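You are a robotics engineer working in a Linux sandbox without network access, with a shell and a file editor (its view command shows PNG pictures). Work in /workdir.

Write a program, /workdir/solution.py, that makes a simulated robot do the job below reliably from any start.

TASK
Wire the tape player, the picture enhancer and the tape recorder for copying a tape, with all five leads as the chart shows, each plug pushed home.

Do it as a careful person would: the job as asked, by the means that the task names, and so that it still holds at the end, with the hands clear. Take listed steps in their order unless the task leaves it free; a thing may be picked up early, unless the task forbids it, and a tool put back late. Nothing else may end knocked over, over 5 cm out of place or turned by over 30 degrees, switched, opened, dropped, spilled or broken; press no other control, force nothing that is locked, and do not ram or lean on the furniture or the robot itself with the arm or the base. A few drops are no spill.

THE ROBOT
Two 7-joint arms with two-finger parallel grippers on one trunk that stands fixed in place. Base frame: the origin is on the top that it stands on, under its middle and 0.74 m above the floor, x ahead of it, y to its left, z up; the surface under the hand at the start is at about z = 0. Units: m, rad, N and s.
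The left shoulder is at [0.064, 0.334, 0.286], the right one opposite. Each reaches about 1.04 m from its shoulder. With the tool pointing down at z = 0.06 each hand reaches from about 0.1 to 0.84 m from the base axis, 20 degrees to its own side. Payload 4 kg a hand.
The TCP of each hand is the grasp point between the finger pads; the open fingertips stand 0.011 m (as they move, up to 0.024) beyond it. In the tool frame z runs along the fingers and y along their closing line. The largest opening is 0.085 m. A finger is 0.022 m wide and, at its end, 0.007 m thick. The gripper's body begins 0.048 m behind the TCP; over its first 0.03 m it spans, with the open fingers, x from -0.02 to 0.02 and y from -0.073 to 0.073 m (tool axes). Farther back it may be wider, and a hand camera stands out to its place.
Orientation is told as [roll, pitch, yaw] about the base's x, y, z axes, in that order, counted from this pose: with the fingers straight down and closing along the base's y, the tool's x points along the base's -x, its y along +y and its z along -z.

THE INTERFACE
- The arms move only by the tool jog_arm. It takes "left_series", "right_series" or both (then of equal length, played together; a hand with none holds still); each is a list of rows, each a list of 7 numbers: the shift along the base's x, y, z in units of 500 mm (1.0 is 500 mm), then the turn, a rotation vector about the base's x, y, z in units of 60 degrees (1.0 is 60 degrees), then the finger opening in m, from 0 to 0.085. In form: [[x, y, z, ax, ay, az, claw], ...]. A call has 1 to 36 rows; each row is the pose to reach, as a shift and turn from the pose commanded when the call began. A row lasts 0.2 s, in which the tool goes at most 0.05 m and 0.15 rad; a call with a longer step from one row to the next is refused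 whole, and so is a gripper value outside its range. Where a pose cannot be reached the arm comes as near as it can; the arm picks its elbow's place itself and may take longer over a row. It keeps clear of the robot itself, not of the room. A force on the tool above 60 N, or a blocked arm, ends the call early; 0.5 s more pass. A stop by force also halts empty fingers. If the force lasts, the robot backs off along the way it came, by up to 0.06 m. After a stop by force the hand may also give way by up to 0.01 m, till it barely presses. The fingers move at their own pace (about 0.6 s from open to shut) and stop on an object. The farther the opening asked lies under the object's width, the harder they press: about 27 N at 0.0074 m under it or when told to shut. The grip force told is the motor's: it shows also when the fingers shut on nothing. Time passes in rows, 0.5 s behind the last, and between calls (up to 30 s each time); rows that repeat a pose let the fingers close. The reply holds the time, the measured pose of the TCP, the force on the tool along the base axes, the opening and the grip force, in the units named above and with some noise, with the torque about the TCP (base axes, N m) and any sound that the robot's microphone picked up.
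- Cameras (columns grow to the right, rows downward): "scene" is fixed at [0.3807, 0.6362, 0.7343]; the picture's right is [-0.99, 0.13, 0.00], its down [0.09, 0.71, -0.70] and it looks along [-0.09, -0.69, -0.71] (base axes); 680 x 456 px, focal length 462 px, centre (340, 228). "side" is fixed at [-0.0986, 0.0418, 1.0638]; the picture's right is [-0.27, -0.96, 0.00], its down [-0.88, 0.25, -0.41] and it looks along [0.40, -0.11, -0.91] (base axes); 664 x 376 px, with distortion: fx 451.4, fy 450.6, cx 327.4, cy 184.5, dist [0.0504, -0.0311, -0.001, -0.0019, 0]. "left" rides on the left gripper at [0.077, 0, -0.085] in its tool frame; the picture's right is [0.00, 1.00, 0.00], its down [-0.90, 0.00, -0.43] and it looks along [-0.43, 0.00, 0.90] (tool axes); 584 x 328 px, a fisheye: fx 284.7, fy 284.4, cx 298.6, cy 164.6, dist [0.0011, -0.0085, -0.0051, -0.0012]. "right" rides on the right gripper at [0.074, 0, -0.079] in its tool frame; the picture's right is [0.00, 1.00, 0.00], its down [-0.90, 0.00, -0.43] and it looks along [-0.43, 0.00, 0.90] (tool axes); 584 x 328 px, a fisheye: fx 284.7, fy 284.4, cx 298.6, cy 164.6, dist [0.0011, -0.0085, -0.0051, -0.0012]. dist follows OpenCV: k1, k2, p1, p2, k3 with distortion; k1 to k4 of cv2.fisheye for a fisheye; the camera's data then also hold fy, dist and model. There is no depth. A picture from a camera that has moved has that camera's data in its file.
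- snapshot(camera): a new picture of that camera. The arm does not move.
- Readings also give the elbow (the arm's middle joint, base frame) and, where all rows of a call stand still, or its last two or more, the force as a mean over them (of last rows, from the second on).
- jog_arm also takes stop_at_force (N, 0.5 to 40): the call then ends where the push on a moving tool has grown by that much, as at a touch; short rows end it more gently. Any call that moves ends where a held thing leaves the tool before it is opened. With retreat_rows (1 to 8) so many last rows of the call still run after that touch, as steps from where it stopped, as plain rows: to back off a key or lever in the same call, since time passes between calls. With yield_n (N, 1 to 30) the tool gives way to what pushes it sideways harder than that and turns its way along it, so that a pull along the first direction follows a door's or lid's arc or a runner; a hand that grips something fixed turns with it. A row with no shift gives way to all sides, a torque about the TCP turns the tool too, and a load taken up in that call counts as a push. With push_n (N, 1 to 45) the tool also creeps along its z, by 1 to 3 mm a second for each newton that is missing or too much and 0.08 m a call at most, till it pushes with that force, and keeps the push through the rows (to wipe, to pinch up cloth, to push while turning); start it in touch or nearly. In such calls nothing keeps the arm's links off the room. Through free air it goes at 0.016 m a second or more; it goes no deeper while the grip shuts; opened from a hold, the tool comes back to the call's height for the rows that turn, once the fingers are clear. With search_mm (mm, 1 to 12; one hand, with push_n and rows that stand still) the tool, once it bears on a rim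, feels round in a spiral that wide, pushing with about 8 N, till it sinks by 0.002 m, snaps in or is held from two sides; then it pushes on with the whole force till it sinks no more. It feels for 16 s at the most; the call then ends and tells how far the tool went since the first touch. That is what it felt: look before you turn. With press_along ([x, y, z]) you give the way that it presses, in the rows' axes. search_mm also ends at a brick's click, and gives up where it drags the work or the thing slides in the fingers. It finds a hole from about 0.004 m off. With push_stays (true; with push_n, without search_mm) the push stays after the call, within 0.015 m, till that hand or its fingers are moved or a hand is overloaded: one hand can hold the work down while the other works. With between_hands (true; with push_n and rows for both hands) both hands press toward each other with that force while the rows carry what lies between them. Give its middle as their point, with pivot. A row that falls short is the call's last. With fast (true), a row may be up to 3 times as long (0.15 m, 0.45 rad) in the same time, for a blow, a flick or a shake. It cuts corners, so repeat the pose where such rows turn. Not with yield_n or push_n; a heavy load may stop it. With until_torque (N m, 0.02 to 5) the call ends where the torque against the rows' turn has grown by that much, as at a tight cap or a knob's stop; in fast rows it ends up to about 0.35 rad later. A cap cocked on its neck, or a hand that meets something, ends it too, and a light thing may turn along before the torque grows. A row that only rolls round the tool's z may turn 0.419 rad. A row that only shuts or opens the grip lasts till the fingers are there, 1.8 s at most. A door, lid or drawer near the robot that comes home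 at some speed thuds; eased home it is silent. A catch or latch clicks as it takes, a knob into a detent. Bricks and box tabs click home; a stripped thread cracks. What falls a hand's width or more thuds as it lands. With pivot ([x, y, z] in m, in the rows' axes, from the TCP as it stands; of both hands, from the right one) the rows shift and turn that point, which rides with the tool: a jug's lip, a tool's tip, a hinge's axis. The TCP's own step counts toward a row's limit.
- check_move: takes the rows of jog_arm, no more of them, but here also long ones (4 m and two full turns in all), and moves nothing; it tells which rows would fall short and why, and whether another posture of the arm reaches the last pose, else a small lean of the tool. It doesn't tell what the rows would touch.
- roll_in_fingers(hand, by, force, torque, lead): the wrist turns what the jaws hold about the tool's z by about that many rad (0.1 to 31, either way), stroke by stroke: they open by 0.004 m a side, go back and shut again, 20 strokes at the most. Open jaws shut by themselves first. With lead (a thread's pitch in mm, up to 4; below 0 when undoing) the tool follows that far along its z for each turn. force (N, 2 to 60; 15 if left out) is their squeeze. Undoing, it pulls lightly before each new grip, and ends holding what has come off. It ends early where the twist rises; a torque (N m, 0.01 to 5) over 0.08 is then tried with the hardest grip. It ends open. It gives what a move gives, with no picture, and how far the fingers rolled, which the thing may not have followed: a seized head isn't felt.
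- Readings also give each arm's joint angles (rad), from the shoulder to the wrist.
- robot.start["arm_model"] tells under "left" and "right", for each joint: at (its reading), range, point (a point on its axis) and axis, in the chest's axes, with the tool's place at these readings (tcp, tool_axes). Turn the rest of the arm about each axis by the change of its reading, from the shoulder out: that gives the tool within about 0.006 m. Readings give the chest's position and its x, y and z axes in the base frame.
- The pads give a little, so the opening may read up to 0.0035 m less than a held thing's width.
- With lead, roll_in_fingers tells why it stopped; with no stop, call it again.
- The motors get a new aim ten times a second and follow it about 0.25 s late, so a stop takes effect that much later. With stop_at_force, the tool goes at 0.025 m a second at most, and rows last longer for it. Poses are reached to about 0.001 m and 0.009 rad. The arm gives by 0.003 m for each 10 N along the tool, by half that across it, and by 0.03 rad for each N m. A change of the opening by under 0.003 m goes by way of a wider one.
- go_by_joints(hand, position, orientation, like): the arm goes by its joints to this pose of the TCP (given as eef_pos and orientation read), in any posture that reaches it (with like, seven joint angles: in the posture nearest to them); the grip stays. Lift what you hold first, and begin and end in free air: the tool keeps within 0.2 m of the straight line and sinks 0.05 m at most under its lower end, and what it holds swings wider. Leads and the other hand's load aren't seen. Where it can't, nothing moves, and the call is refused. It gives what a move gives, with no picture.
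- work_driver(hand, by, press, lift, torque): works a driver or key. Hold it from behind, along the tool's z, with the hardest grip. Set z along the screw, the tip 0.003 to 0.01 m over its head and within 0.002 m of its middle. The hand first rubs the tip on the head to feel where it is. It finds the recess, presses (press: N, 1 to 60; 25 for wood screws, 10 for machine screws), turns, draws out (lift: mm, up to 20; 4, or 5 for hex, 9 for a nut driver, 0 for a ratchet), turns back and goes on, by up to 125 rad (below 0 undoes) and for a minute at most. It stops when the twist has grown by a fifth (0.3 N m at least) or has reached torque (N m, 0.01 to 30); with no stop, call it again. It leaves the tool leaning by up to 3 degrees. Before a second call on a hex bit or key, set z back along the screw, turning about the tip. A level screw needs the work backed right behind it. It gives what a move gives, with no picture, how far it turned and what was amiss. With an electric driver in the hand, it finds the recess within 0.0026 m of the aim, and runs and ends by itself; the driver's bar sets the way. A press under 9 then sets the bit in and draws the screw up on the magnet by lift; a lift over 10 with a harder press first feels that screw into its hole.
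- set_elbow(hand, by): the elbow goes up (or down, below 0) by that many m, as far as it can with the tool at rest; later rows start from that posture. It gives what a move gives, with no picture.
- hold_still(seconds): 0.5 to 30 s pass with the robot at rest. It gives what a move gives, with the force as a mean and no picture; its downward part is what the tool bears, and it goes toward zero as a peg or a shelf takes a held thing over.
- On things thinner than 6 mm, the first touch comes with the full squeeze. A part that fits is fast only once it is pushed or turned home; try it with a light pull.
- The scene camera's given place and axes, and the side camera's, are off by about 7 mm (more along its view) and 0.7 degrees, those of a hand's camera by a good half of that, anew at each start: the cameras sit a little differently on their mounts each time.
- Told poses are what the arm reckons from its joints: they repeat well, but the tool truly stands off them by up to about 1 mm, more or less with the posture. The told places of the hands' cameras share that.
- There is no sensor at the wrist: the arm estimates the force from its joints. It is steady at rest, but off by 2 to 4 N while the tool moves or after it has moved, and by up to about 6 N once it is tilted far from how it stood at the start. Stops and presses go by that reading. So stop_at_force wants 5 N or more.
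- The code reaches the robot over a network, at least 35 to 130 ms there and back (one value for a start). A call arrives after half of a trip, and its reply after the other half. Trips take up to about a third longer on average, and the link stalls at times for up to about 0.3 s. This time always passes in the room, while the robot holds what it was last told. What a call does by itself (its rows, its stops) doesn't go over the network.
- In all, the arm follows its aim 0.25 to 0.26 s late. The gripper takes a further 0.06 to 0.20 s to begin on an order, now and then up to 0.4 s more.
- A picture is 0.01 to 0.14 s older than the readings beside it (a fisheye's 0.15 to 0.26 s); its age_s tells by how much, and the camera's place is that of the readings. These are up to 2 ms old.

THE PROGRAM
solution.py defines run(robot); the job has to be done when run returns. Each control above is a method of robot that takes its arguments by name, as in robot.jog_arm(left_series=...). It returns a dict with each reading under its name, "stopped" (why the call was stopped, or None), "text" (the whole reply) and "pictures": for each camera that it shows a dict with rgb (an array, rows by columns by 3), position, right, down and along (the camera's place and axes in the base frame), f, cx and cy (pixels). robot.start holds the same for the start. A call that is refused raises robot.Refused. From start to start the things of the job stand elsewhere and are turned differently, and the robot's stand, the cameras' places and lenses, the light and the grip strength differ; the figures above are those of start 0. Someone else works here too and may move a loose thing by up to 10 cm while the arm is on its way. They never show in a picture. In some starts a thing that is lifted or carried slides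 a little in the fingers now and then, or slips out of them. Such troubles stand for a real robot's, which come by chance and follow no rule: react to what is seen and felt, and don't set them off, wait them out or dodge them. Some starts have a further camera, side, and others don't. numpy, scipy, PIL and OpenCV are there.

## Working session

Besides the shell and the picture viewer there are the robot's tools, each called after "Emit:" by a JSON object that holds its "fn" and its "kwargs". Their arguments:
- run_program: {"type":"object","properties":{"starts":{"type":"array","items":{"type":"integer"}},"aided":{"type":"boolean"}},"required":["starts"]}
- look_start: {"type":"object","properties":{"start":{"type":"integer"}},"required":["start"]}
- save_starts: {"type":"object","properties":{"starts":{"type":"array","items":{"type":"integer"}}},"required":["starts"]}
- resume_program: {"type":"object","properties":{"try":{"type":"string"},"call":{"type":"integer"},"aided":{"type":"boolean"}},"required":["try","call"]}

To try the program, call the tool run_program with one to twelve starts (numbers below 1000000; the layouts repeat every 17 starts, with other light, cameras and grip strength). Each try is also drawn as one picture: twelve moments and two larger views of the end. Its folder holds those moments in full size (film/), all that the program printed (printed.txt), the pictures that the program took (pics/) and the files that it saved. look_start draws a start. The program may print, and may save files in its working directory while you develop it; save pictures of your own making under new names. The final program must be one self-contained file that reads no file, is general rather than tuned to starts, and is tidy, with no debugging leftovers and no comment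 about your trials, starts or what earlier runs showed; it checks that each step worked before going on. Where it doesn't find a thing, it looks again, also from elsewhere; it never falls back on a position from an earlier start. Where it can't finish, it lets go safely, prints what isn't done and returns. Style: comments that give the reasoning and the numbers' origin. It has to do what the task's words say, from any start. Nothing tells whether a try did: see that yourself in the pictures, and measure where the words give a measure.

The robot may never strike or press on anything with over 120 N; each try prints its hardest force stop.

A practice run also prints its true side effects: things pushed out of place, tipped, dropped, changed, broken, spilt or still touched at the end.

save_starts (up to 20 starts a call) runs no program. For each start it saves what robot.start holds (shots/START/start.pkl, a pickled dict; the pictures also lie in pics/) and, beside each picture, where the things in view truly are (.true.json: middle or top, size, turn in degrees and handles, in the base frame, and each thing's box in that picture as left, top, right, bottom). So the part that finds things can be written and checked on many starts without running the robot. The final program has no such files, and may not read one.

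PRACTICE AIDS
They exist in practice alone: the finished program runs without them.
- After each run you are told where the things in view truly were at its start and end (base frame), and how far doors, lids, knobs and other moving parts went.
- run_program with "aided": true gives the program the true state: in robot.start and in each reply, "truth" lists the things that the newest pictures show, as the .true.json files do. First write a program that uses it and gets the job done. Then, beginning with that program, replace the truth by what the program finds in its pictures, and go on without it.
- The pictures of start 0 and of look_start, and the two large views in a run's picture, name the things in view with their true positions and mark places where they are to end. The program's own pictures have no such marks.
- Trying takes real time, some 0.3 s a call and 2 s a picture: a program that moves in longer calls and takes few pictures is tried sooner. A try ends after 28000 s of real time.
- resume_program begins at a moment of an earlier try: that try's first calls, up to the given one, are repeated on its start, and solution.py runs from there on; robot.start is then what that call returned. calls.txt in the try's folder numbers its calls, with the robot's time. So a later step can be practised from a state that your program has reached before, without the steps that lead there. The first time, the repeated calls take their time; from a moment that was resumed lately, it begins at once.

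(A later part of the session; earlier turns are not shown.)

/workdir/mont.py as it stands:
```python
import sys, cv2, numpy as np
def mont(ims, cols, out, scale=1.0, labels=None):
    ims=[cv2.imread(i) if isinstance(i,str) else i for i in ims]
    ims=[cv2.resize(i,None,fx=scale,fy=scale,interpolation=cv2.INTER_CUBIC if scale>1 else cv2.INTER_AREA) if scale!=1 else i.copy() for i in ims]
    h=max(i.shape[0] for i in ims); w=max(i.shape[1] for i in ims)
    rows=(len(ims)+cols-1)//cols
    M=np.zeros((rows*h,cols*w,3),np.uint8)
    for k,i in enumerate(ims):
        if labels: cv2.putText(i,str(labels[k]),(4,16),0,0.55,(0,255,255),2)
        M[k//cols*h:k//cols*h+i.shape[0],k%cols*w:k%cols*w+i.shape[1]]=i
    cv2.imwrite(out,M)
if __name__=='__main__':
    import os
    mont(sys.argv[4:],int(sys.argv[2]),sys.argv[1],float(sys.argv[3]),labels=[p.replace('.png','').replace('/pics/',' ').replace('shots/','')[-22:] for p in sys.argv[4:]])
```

View /workdir/tmp/a.png

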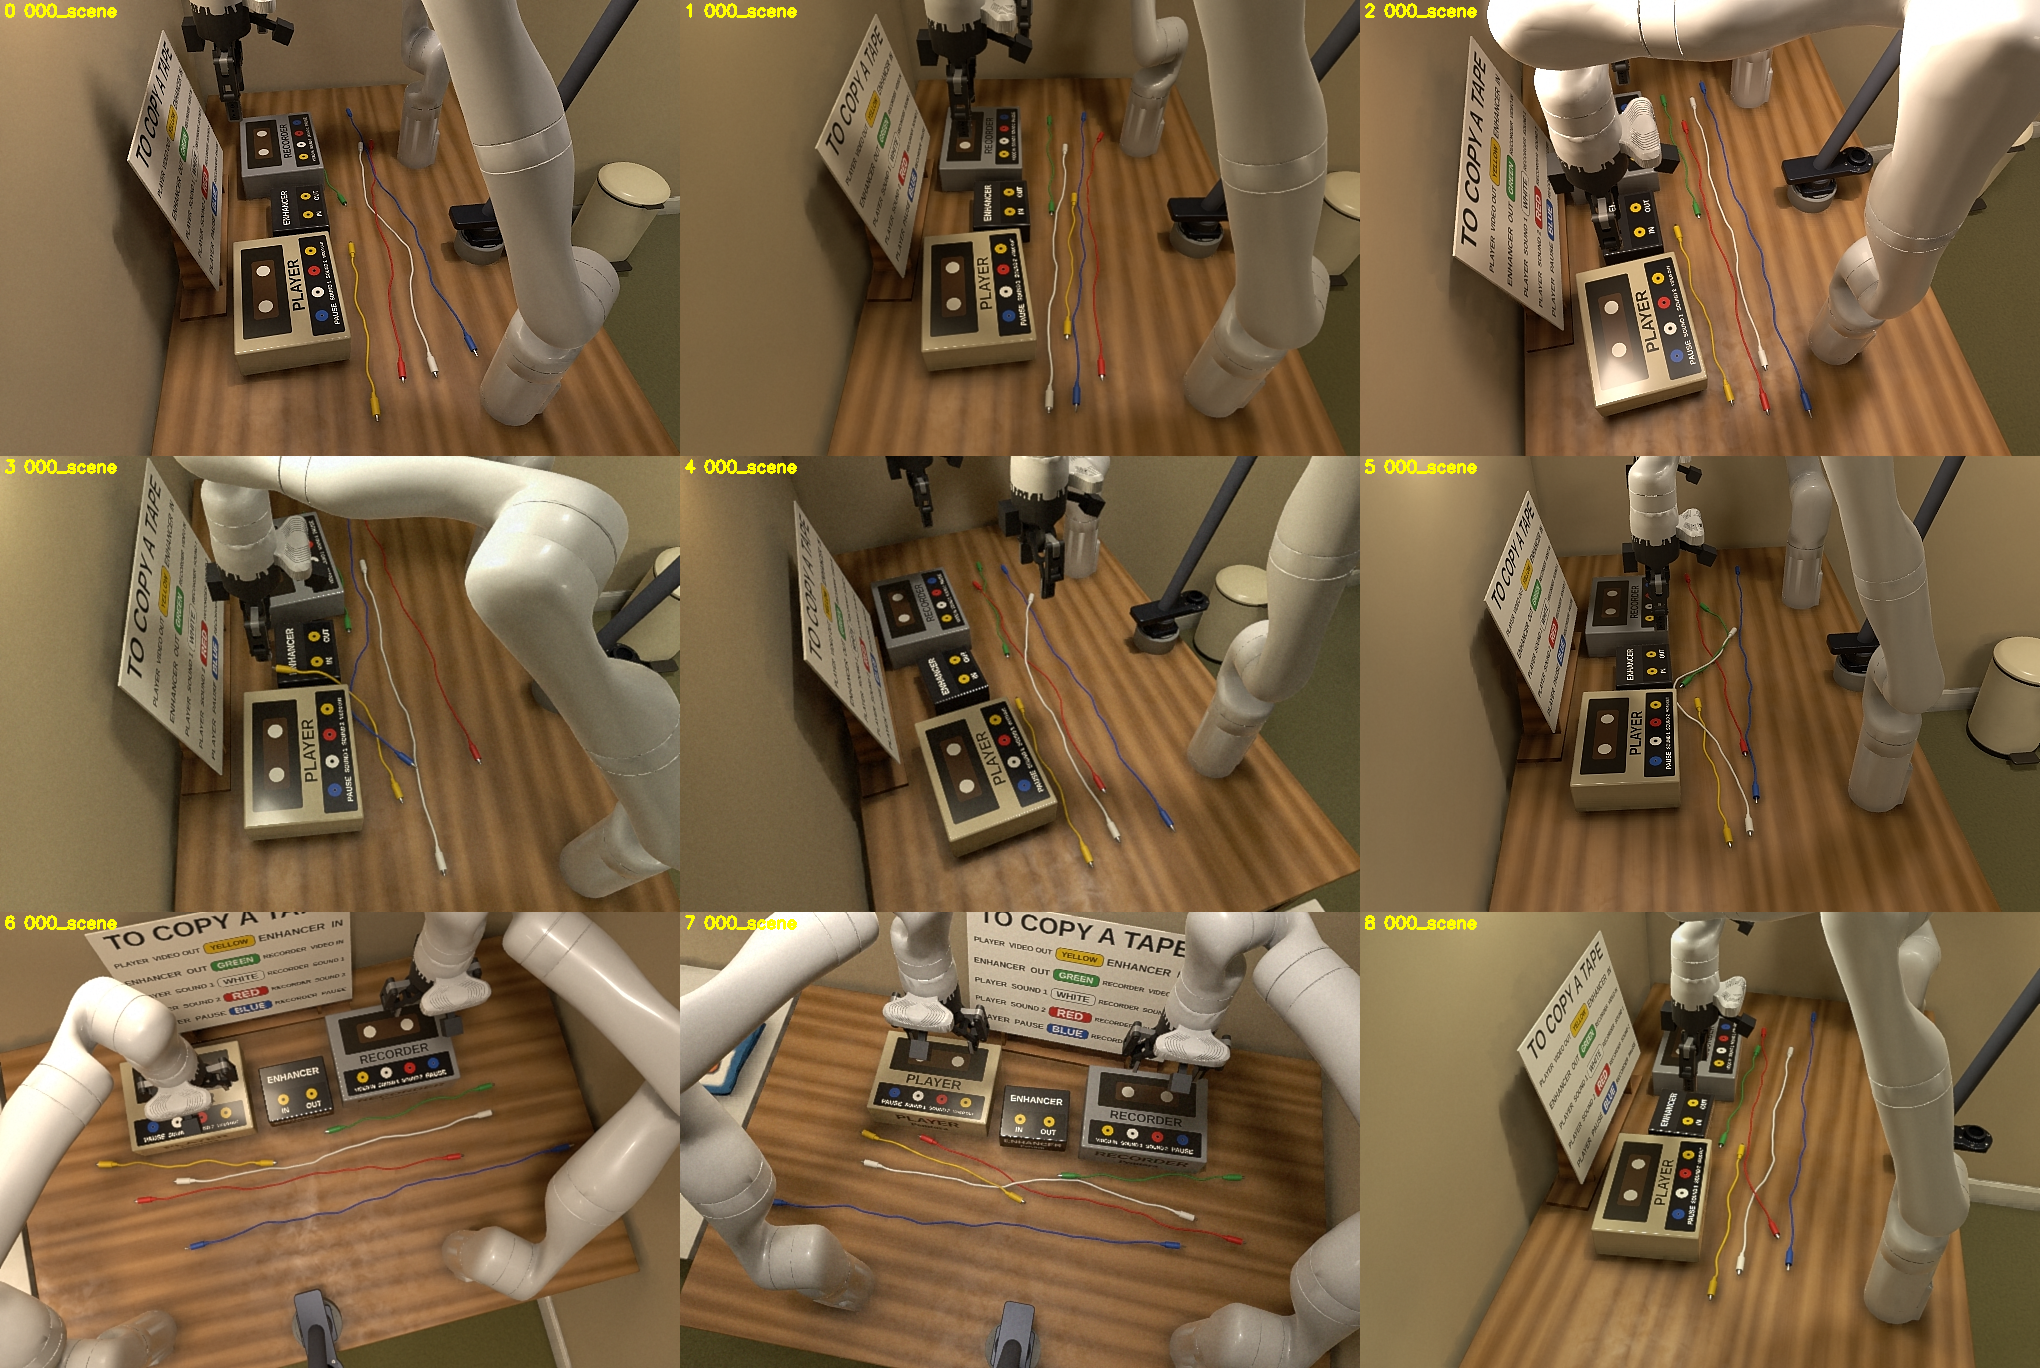

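View /workdir/tmp/b.png

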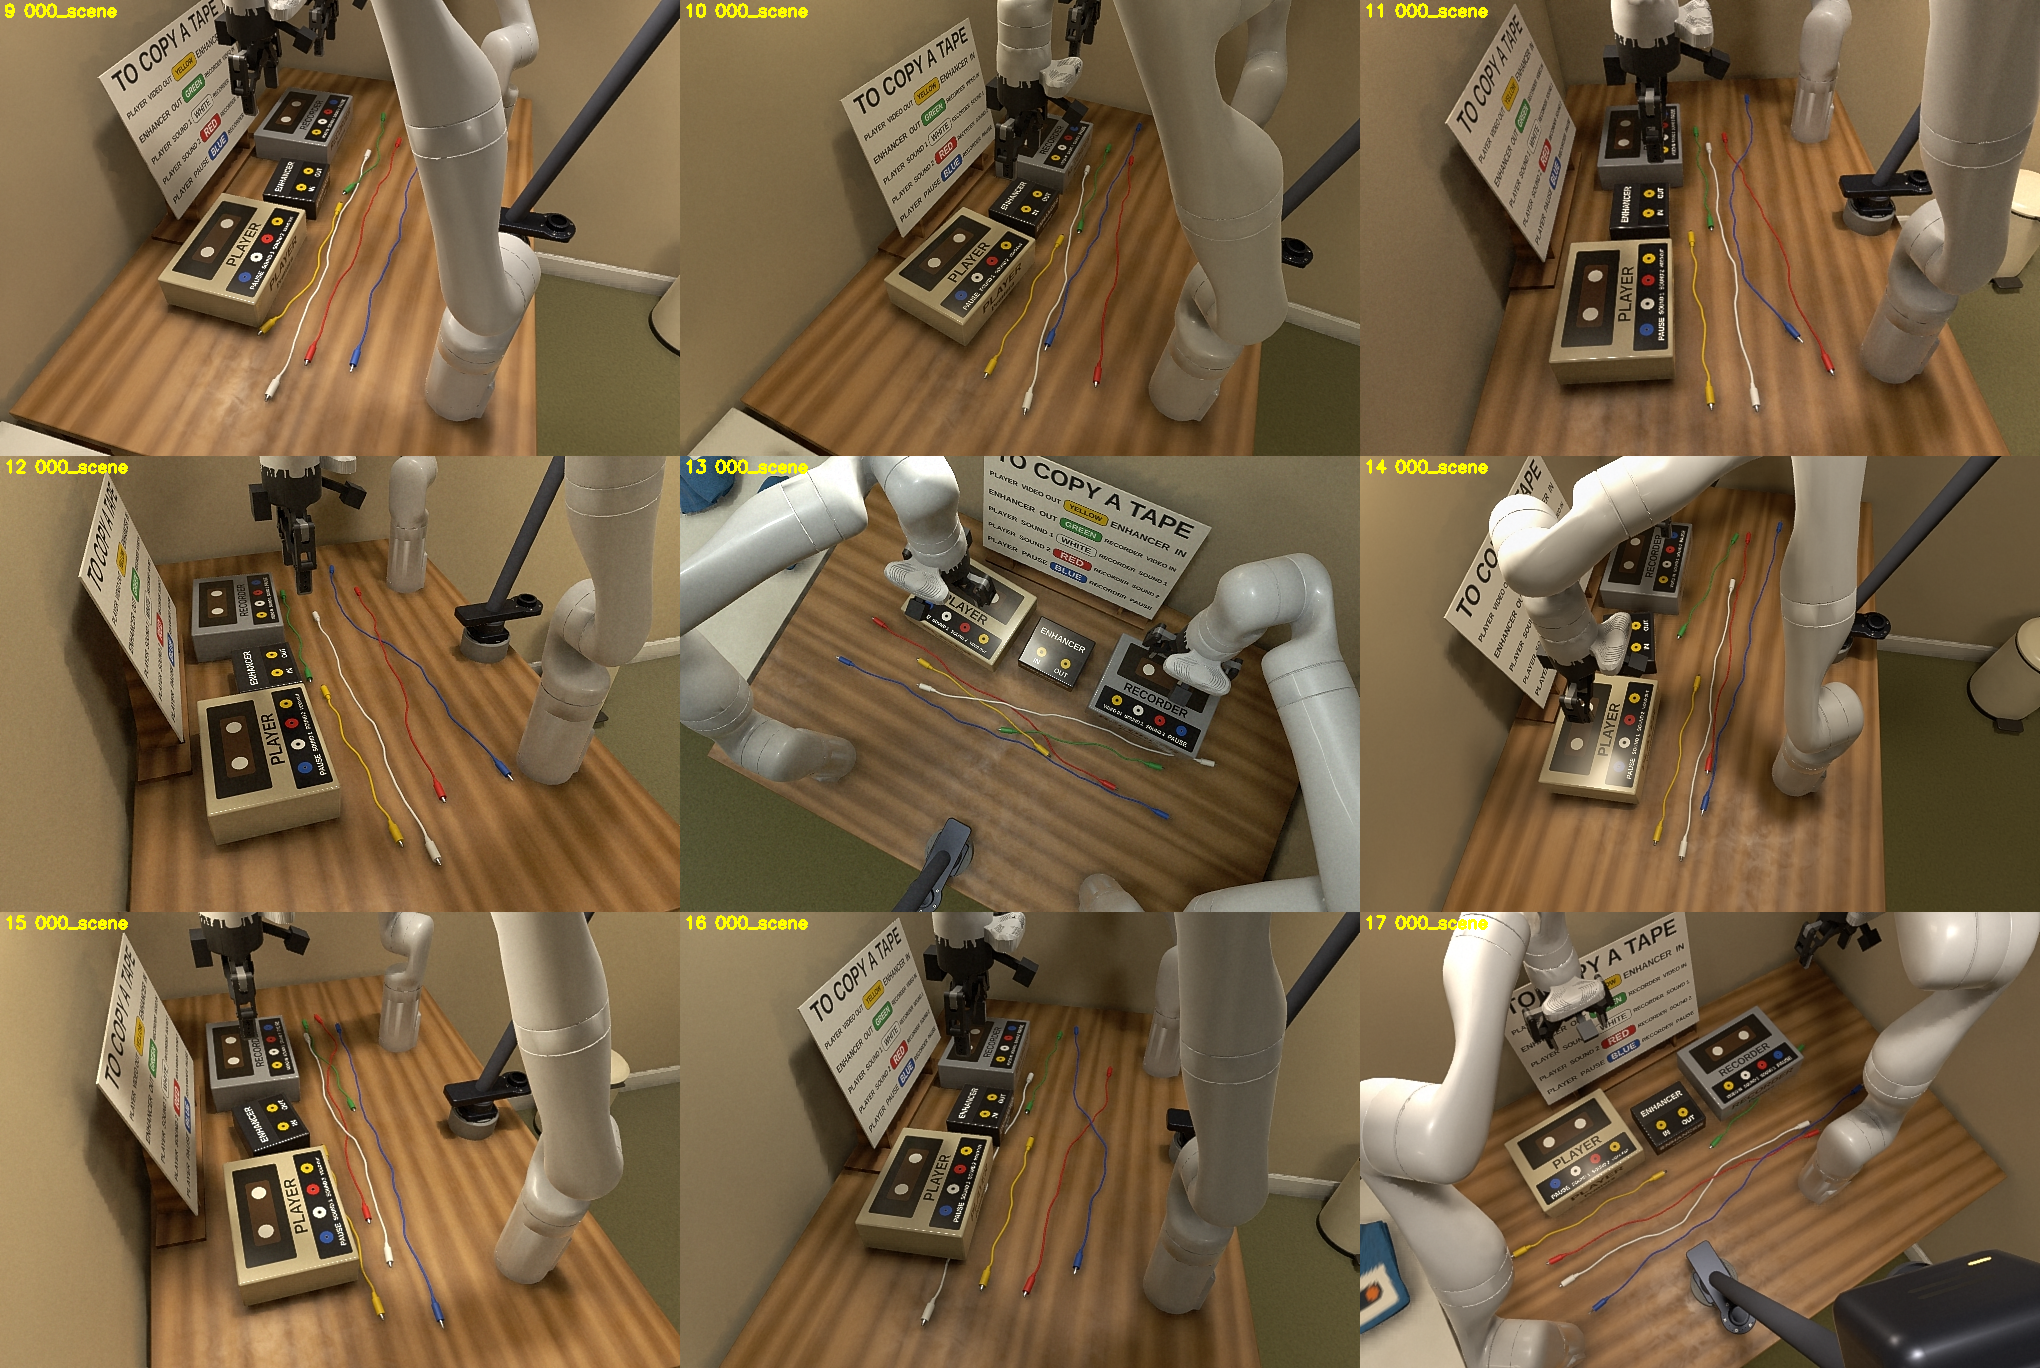

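View /workdir/tmp/c.png

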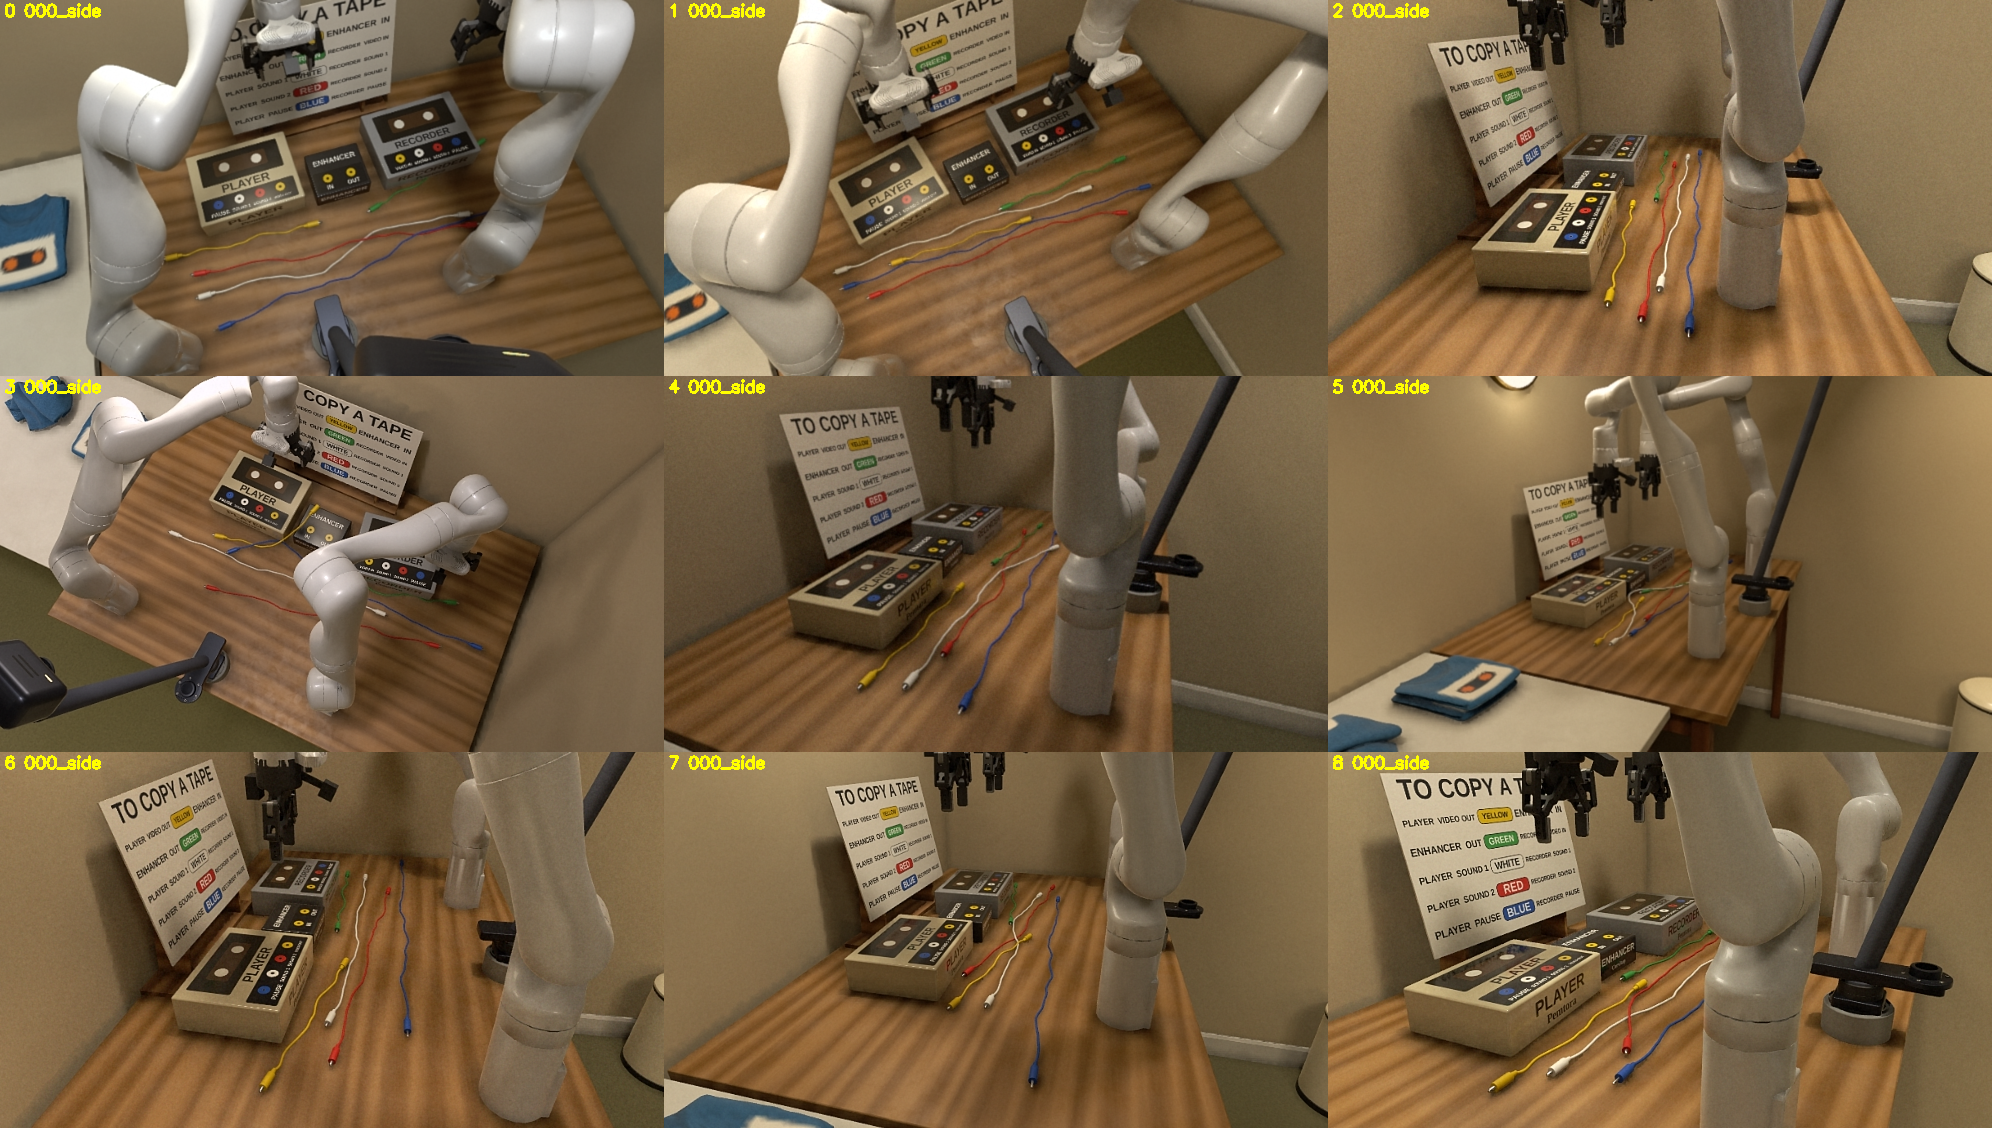

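View /workdir/tmp/d.png

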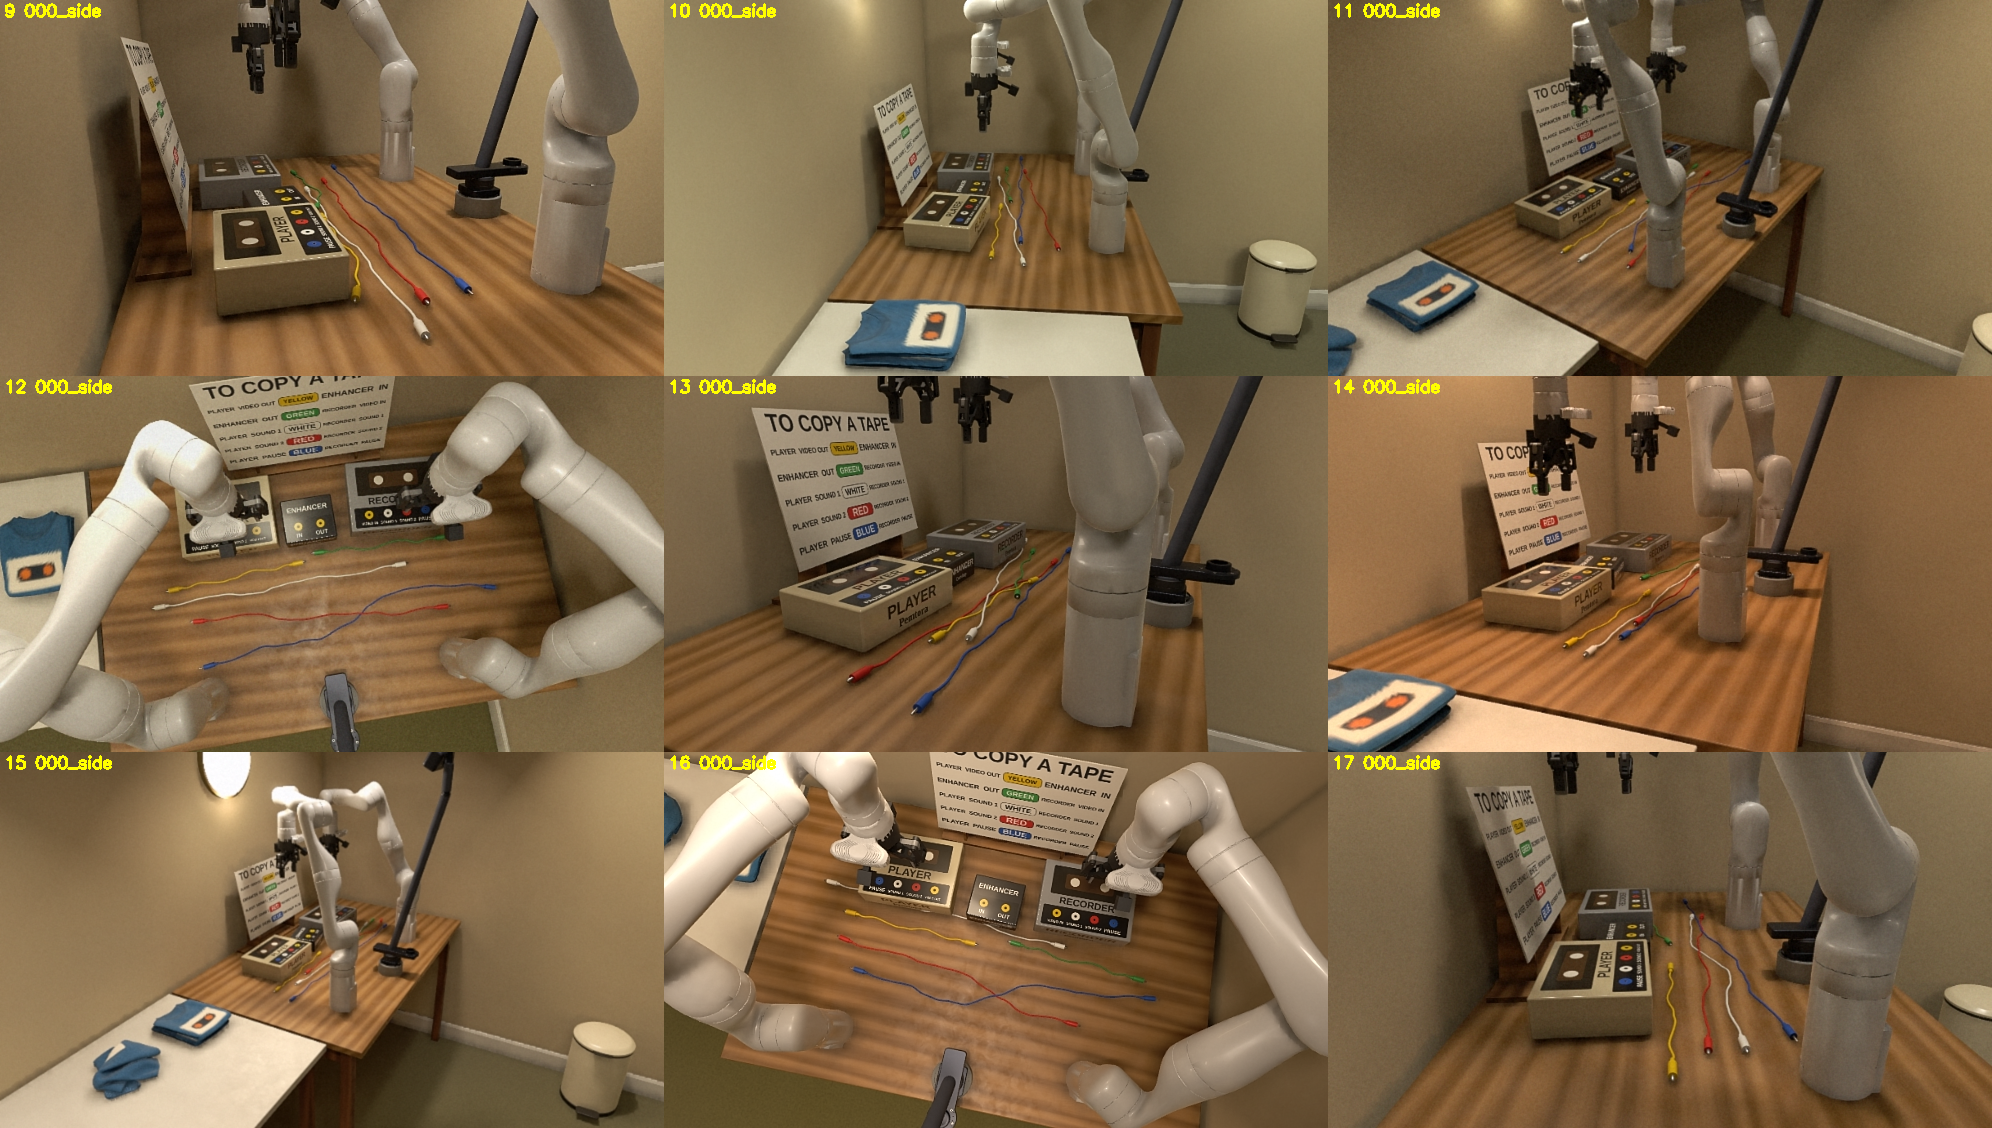

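```bash
cd /workdir; python3 -c "
import json,glob,pickle,numpy as np
names=set()
for s in range(20):
    T={}
    for f in glob.glob(f'shots/{s}/pics/*.true.json'):
        for t in json.load(open(f))['things']:
            T[(t['name'],tuple(t['centre']))]=t; names.add(t['name'])
    d=pickle.load(open(f'shots/{s}/start.pkl','rb'))
    print(s,'L',d['left_eef_pos'],'R',d['right_eef_pos'],'base',d['arm_model']['left']['point'][0],d['arm_model']['right']['point'][0],d['chest position'], [ (c,p['rgb'].shape[:2],p['f'],p.get('model')) for c,p in d['pictures'].items() if c in('left','right')])
    print('   ',' '.join(k[0][0]+'(%.2f,%.2f,%.3f)'%k[1] for k in sorted(T) if 'plug' in k[0]), [ (k[1],T[k]['yaw']) for k in T if 'chart' in k[0]])
print(names)
"; python3 mont.py tmp/a.png 4 0.85 $(for i in 0 1 2 3 4 5 6 7 8 9; do echo shots/$i/pics/000_left.png shots/$i/pics/000_right.png; done)
```

```text
0 L [0.4588, -0.0286, 0.3708] R [0.4214, -0.4236, 0.3384] base [0.06, 0.33, -0.1283] [0.06, -0.33, -0.1283] [-0.0002, -0.0, 0.2861] [('right', (328, 584), 284.7, 'fisheye'), ('left', (328, 584), 284.7, 'fisheye')]
    b(0.09,0.23,0.006) b(0.20,-0.57,0.006) g(0.27,-0.18,0.007) g(0.37,-0.51,0.007) r(0.17,-0.40,0.007) r(0.22,0.26,0.007) w(0.17,0.26,0.006) w(0.20,-0.39,0.006) y(0.27,-0.02,0.007) y(0.28,0.32,0.007) [((0.578, -0.094, 0.186), -88.0)]
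1 L [0.4562, 0.0517, 0.3641] R [0.364, -0.2815, 0.3356] base [0.06, 0.33, -0.1283] [0.06, -0.33, -0.1283] [0.0001, 0.0, 0.2858] [('right', (328, 584), 284.7, 'fisheye'), ('left', (328, 584), 284.7, 'fisheye')]
    b(0.19,-0.46,0.006) b(0.29,0.34,0.007) g(0.28,-0.44,0.007) g(0.30,-0.10,0.007) r(0.15,-0.36,0.007) r(0.24,0.29,0.007) w(0.25,-0.32,0.006) w(0.33,0.34,0.006) y(0.25,-0.13,0.007) y(0.29,0.21,0.007) []
2 L [0.4113, 0.2055, 0.3466] R [0.3662, -0.0841, 0.3622] base [0.06, 0.33, -0.1283] [0.06, -0.33, -0.1283] [-0.0001, 0.0, 0.2856] [('right', (328, 584), 284.7, 'fisheye'), ('left', (328, 584), 284.7, 'fisheye')]
    b(0.14,0.43,0.007) b(0.17,-0.38,0.006) g(0.26,-0.01,0.007) g(0.28,-0.35,0.007) r(0.21,0.41,0.007) r(0.24,-0.25,0.007) w(0.20,0.34,0.007) w(0.20,-0.32,0.006) y(0.27,0.39,0.007) y(0.31,0.04,0.007) []
3 L [0.5437, 0.0085, 0.297] R [0.4359, -0.4508, 0.3206] base [0.06, 0.33, -0.1283] [0.06, -0.33, -0.1283] [-0.0, 0.0, 0.2857] [('right', (328, 584), 284.7, 'fisheye'), ('left', (328, 584), 284.7, 'fisheye')]
    b(0.32,0.11,0.008) b(0.36,-0.66,0.007) g(0.39,-0.21,0.007) g(0.45,-0.54,0.006) r(0.20,0.11,0.007) r(0.31,-0.54,0.007) w(0.30,0.29,0.007) w(0.34,-0.37,0.006) y(0.35,0.17,0.007) y(0.53,-0.07,0.067) [((0.68, -0.078, 0.186), -90.0)]
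4 L [0.3581, 0.1157, 0.3657] R [0.4699, -0.2735, 0.2826] base [0.06, 0.33, -0.1283] [0.06, -0.33, -0.1283] [-0.0, 0.0, 0.286] [('right', (328, 584), 284.7, 'fisheye'), ('left', (328, 584), 284.7, 'fisheye')]
    b(0.21,0.42,0.007) b(0.26,-0.39,0.006) g(0.32,-0.42,0.007) g(0.35,-0.08,0.007) r(0.29,0.31,0.006) r(0.35,-0.34,0.007) w(0.23,-0.24,0.007) w(0.31,0.40,0.006) y(0.37,0.43,0.007) y(0.38,0.09,0.007) []
5 L [0.4327, 0.1547, 0.3115] R [0.4285, -0.1672, 0.3151] base [0.06, 0.33, -0.1283] [0.06, -0.33, -0.1283] [-0.0002, 0.0, 0.2859] [('right', (328, 584), 284.7, 'fisheye'), ('left', (328, 584), 284.7, 'fisheye')]
    b(0.20,-0.49,0.006) b(0.28,0.32,0.007) g(0.31,-0.31,0.006) g(0.38,-0.01,0.006) r(0.28,0.20,0.006) r(0.35,-0.46,0.007) w(0.26,-0.19,0.008) w(0.30,0.39,0.006) y(0.34,0.41,0.007) y(0.36,0.06,0.007) []
6 L [0.4524, 0.0825, 0.2829] R [0.488, -0.3069, 0.3406] base [0.06, 0.33, -0.1283] [0.06, -0.33, -0.1283] [0.0001, 0.0, 0.2858] [('right', (328, 584), 284.7, 'fisheye'), ('left', (328, 584), 284.7, 'fisheye')]
    b(0.21,0.21,0.007) b(0.22,-0.60,0.006) g(0.38,-0.13,0.007) g(0.39,-0.47,0.007) r(0.26,-0.36,0.007) r(0.33,0.29,0.007) w(0.33,-0.46,0.006) w(0.35,0.21,0.006) y(0.34,0.03,0.007) y(0.42,0.36,0.007) []
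7 L [0.4202, 0.1862, 0.3484] R [0.4297, -0.1627, 0.3517] base [0.06, 0.33, -0.1283] [0.06, -0.33, -0.1283] [0.0001, -0.0001, 0.2858] [('right', (328, 584), 284.7, 'fisheye'), ('left', (328, 584), 284.7, 'fisheye')]
    b(0.19,0.53,0.007) b(0.25,-0.28,0.006) g(0.35,-0.05,0.007) g(0.41,-0.39,0.007) r(0.28,-0.40,0.007) r(0.38,0.26,0.007) w(0.30,0.36,0.006) w(0.31,-0.30,0.006) y(0.29,0.05,0.006) y(0.37,0.38,0.006) []
8 L [0.4407, 0.1329, 0.2889] R [0.4937, -0.2266, 0.2852] base [0.06, 0.33, -0.1283] [0.06, -0.33, -0.1283] [-0.0001, -0.0001, 0.2859] [('right', (328, 584), 284.7, 'fisheye'), ('left', (328, 584), 284.7, 'fisheye')]
    b(0.24,0.28,0.007) b(0.26,-0.52,0.006) g(0.38,-0.34,0.007) g(0.41,0.00,0.007) r(0.27,0.22,0.006) r(0.38,-0.42,0.006) w(0.30,-0.35,0.007) w(0.32,0.31,0.007) y(0.36,0.37,0.007) y(0.37,0.03,0.007) []
9 L [0.4526, 0.0799, 0.3399] R [0.4582, -0.2922, 0.2713] base [0.06, 0.33, -0.1283] [0.06, -0.33, -0.1283] [-0.0002, -0.0001, 0.2858] [('right', (328, 584), 284.7, 'fisheye'), ('left', (328, 584), 284.7, 'fisheye')]
    b(0.20,-0.49,0.006) b(0.23,0.32,0.007) g(0.34,-0.45,0.007) g(0.35,-0.11,0.007) r(0.28,-0.34,0.007) r(0.30,0.33,0.007) w(0.34,-0.26,0.006) w(0.34,0.40,0.007) y(0.36,-0.04,0.007) y(0.39,0.29,0.007) []
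10 L [0.4069, 0.2145, 0.3145] R [0.4349, -0.1486, 0.3555] base [0.06, 0.33, -0.1283] [0.06, -0.33, -0.1283] [0.0001, 0.0002, 0.2858] [('right', (328, 584), 284.7, 'fisheye'), ('left', (328, 584), 284.7, 'fisheye')]
    b(0.29,0.33,0.007) b(0.32,-0.48,0.006) g(0.34,0.01,0.007) g(0.38,-0.33,0.007) r(0.19,0.36,0.007) r(0.30,-0.30,0.007) w(0.28,0.45,0.007) w(0.40,-0.20,0.007) y(0.37,0.08,0.007) y(0.37,0.42,0.007) []
11 L [0.4246, 0.1766, 0.3582] R [0.4165, -0.1951, 0.3283] base [0.06, 0.33, -0.1283] [0.06, -0.33, -0.1283] [-0.0001, -0.0002, 0.2859] [('right', (328, 584), 284.7, 'fisheye'), ('left', (328, 584), 284.7, 'fisheye')]
    b(0.20,-0.50,0.006) b(0.21,0.28,0.006) g(0.34,-0.00,0.007) g(0.35,-0.35,0.007) r(0.16,0.34,0.007) r(0.28,-0.32,0.007) w(0.29,0.39,0.007) w(0.33,-0.27,0.006) y(0.36,0.38,0.007) y(0.38,0.04,0.007) []
12 L [0.4343, 0.1507, 0.3227] R [0.3961, -0.2341, 0.3613] base [0.06, 0.33, -0.1283] [0.06, -0.33, -0.1283] [-0.0, 0.0001, 0.2857] [('right', (328, 584), 284.7, 'fisheye'), ('left', (328, 584), 284.7, 'fisheye')]
    b(0.14,0.33,0.007) b(0.23,-0.46,0.006) g(0.38,-0.35,0.007) g(0.39,-0.01,0.007) r(0.19,-0.32,0.006) r(0.26,0.34,0.006) w(0.31,0.44,0.007) w(0.33,-0.23,0.006) y(0.35,0.40,0.007) y(0.37,0.05,0.007) []
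13 L [0.43, 0.1624, 0.3607] R [0.4946, -0.2255, 0.315] base [0.06, 0.33, -0.1283] [0.06, -0.33, -0.1283] [-0.0002, 0.0, 0.2859] [('right', (328, 584), 284.7, 'fisheye'), ('left', (328, 584), 284.7, 'fisheye')]
    b(0.26,0.43,0.007) b(0.28,-0.38,0.006) g(0.29,0.01,0.006) g(0.36,-0.33,0.006) r(0.28,-0.25,0.007) r(0.38,0.40,0.007) w(0.29,0.22,0.006) w(0.42,-0.43,0.007) y(0.28,-0.08,0.007) y(0.34,0.25,0.006) []
14 L [0.4258, 0.3386, 0.2833] R [0.3729, -0.0496, 0.3027] base [0.06, 0.33, -0.1283] [0.06, -0.33, -0.1283] [0.0003, -0.0, 0.2857] [('right', (328, 584), 284.7, 'fisheye'), ('left', (328, 584), 284.7, 'fisheye')]
    b(0.14,-0.38,0.006) b(0.23,0.42,0.007) g(0.26,-0.32,0.007) g(0.35,0.01,0.007) r(0.22,-0.33,0.007) r(0.24,0.34,0.007) w(0.25,-0.15,0.006) w(0.26,0.51,0.007) y(0.29,0.15,0.007) y(0.32,0.49,0.007) []
15 L [0.4577, 0.0424, 0.371] R [0.4757, -0.3678, 0.3046] base [0.06, 0.33, -0.1283] [0.06, -0.33, -0.1283] [-0.0001, 0.0, 0.2859] [('right', (328, 584), 284.7, 'fisheye'), ('left', (328, 584), 284.7, 'fisheye')]
    b(0.19,-0.42,0.006) b(0.24,0.39,0.007) g(0.24,-0.12,0.007) g(0.28,-0.46,0.007) r(0.24,-0.47,0.006) r(0.29,0.18,0.006) w(0.28,0.27,0.006) w(0.28,-0.39,0.006) y(0.33,0.35,0.007) y(0.33,0.01,0.007) []
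16 L [0.422, 0.1835, 0.3666] R [0.4772, -0.2601, 0.3221] base [0.06, 0.33, -0.1283] [0.06, -0.33, -0.1283] [-0.0002, -0.0, 0.2857] [('right', (328, 584), 284.7, 'fisheye'), ('left', (328, 584), 284.7, 'fisheye')]
    b(0.22,0.31,0.007) b(0.30,-0.47,0.006) g(0.34,-0.43,0.007) g(0.38,-0.09,0.007) r(0.19,-0.28,0.007) r(0.30,0.37,0.006) w(0.39,-0.21,0.006) w(0.45,0.45,0.007) y(0.35,0.03,0.007) y(0.37,0.37,0.007) []
17 L [0.4603, 0.0047, 0.371] R [0.3833, -0.4829, 0.3616] base [0.06, 0.33, -0.1283] [0.06, -0.33, -0.1283] [-0.0, 0.0, 0.2859] [('right', (328, 584), 284.7, 'fisheye'), ('left', (328, 584), 284.7, 'fisheye')]
    b(0.09,0.23,0.006) b(0.20,-0.57,0.006) g(0.27,-0.18,0.007) g(0.37,-0.51,0.007) r(0.17,-0.40,0.007) r(0.22,0.26,0.007) w(0.17,0.26,0.006) w(0.20,-0.39,0.006) y(0.27,-0.02,0.007) y(0.28,0.32,0.007) [((0.578, -0.094, 0.186), -88.0)]
18 L [0.445, 0.1174, 0.2891] R [0.4498, -0.3054, 0.3357] base [0.06, 0.33, -0.1283] [0.06, -0.33, -0.1283] [-0.0001, 0.0001, 0.2857] [('right', (328, 584), 284.7, 'fisheye'), ('left', (328, 584), 284.7, 'fisheye')]
    b(0.19,-0.46,0.006) b(0.29,0.34,0.007) g(0.28,-0.44,0.007) g(0.30,-0.10,0.007) r(0.15,-0.36,0.007) r(0.24,0.29,0.007) w(0.25,-0.32,0.006) w(0.33,0.34,0.006) y(0.25,-0.13,0.007) y(0.29,0.21,0.007) []
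19 L [0.3733, 0.2685, 0.3632] R [0.4457, -0.113, 0.3281] base [0.06, 0.33, -0.1283] [0.06, -0.33, -0.1283] [-0.0001, 0.0001, 0.2859] [('right', (328, 584), 284.7, 'fisheye'), ('left', (328, 584), 284.7, 'fisheye')]
    b(0.14,0.43,0.007) b(0.17,-0.38,0.006) g(0.26,-0.01,0.007) g(0.28,-0.35,0.007) r(0.21,0.41,0.007) r(0.24,-0.25,0.007) w(0.20,0.34,0.007) w(0.20,-0.32,0.006) y(0.27,0.39,0.007) y(0.31,0.04,0.007) [((0.579, 0.035, 0.186), -90.0)]
{'green plug', 'red lead', 'tape player', 'wiring chart', 'white plug', 'yellow lead', 'blue plug', 'tape recorder', 'white lead', 'red plug', 'green lead', 'blue lead', 'yellow plug'}
```

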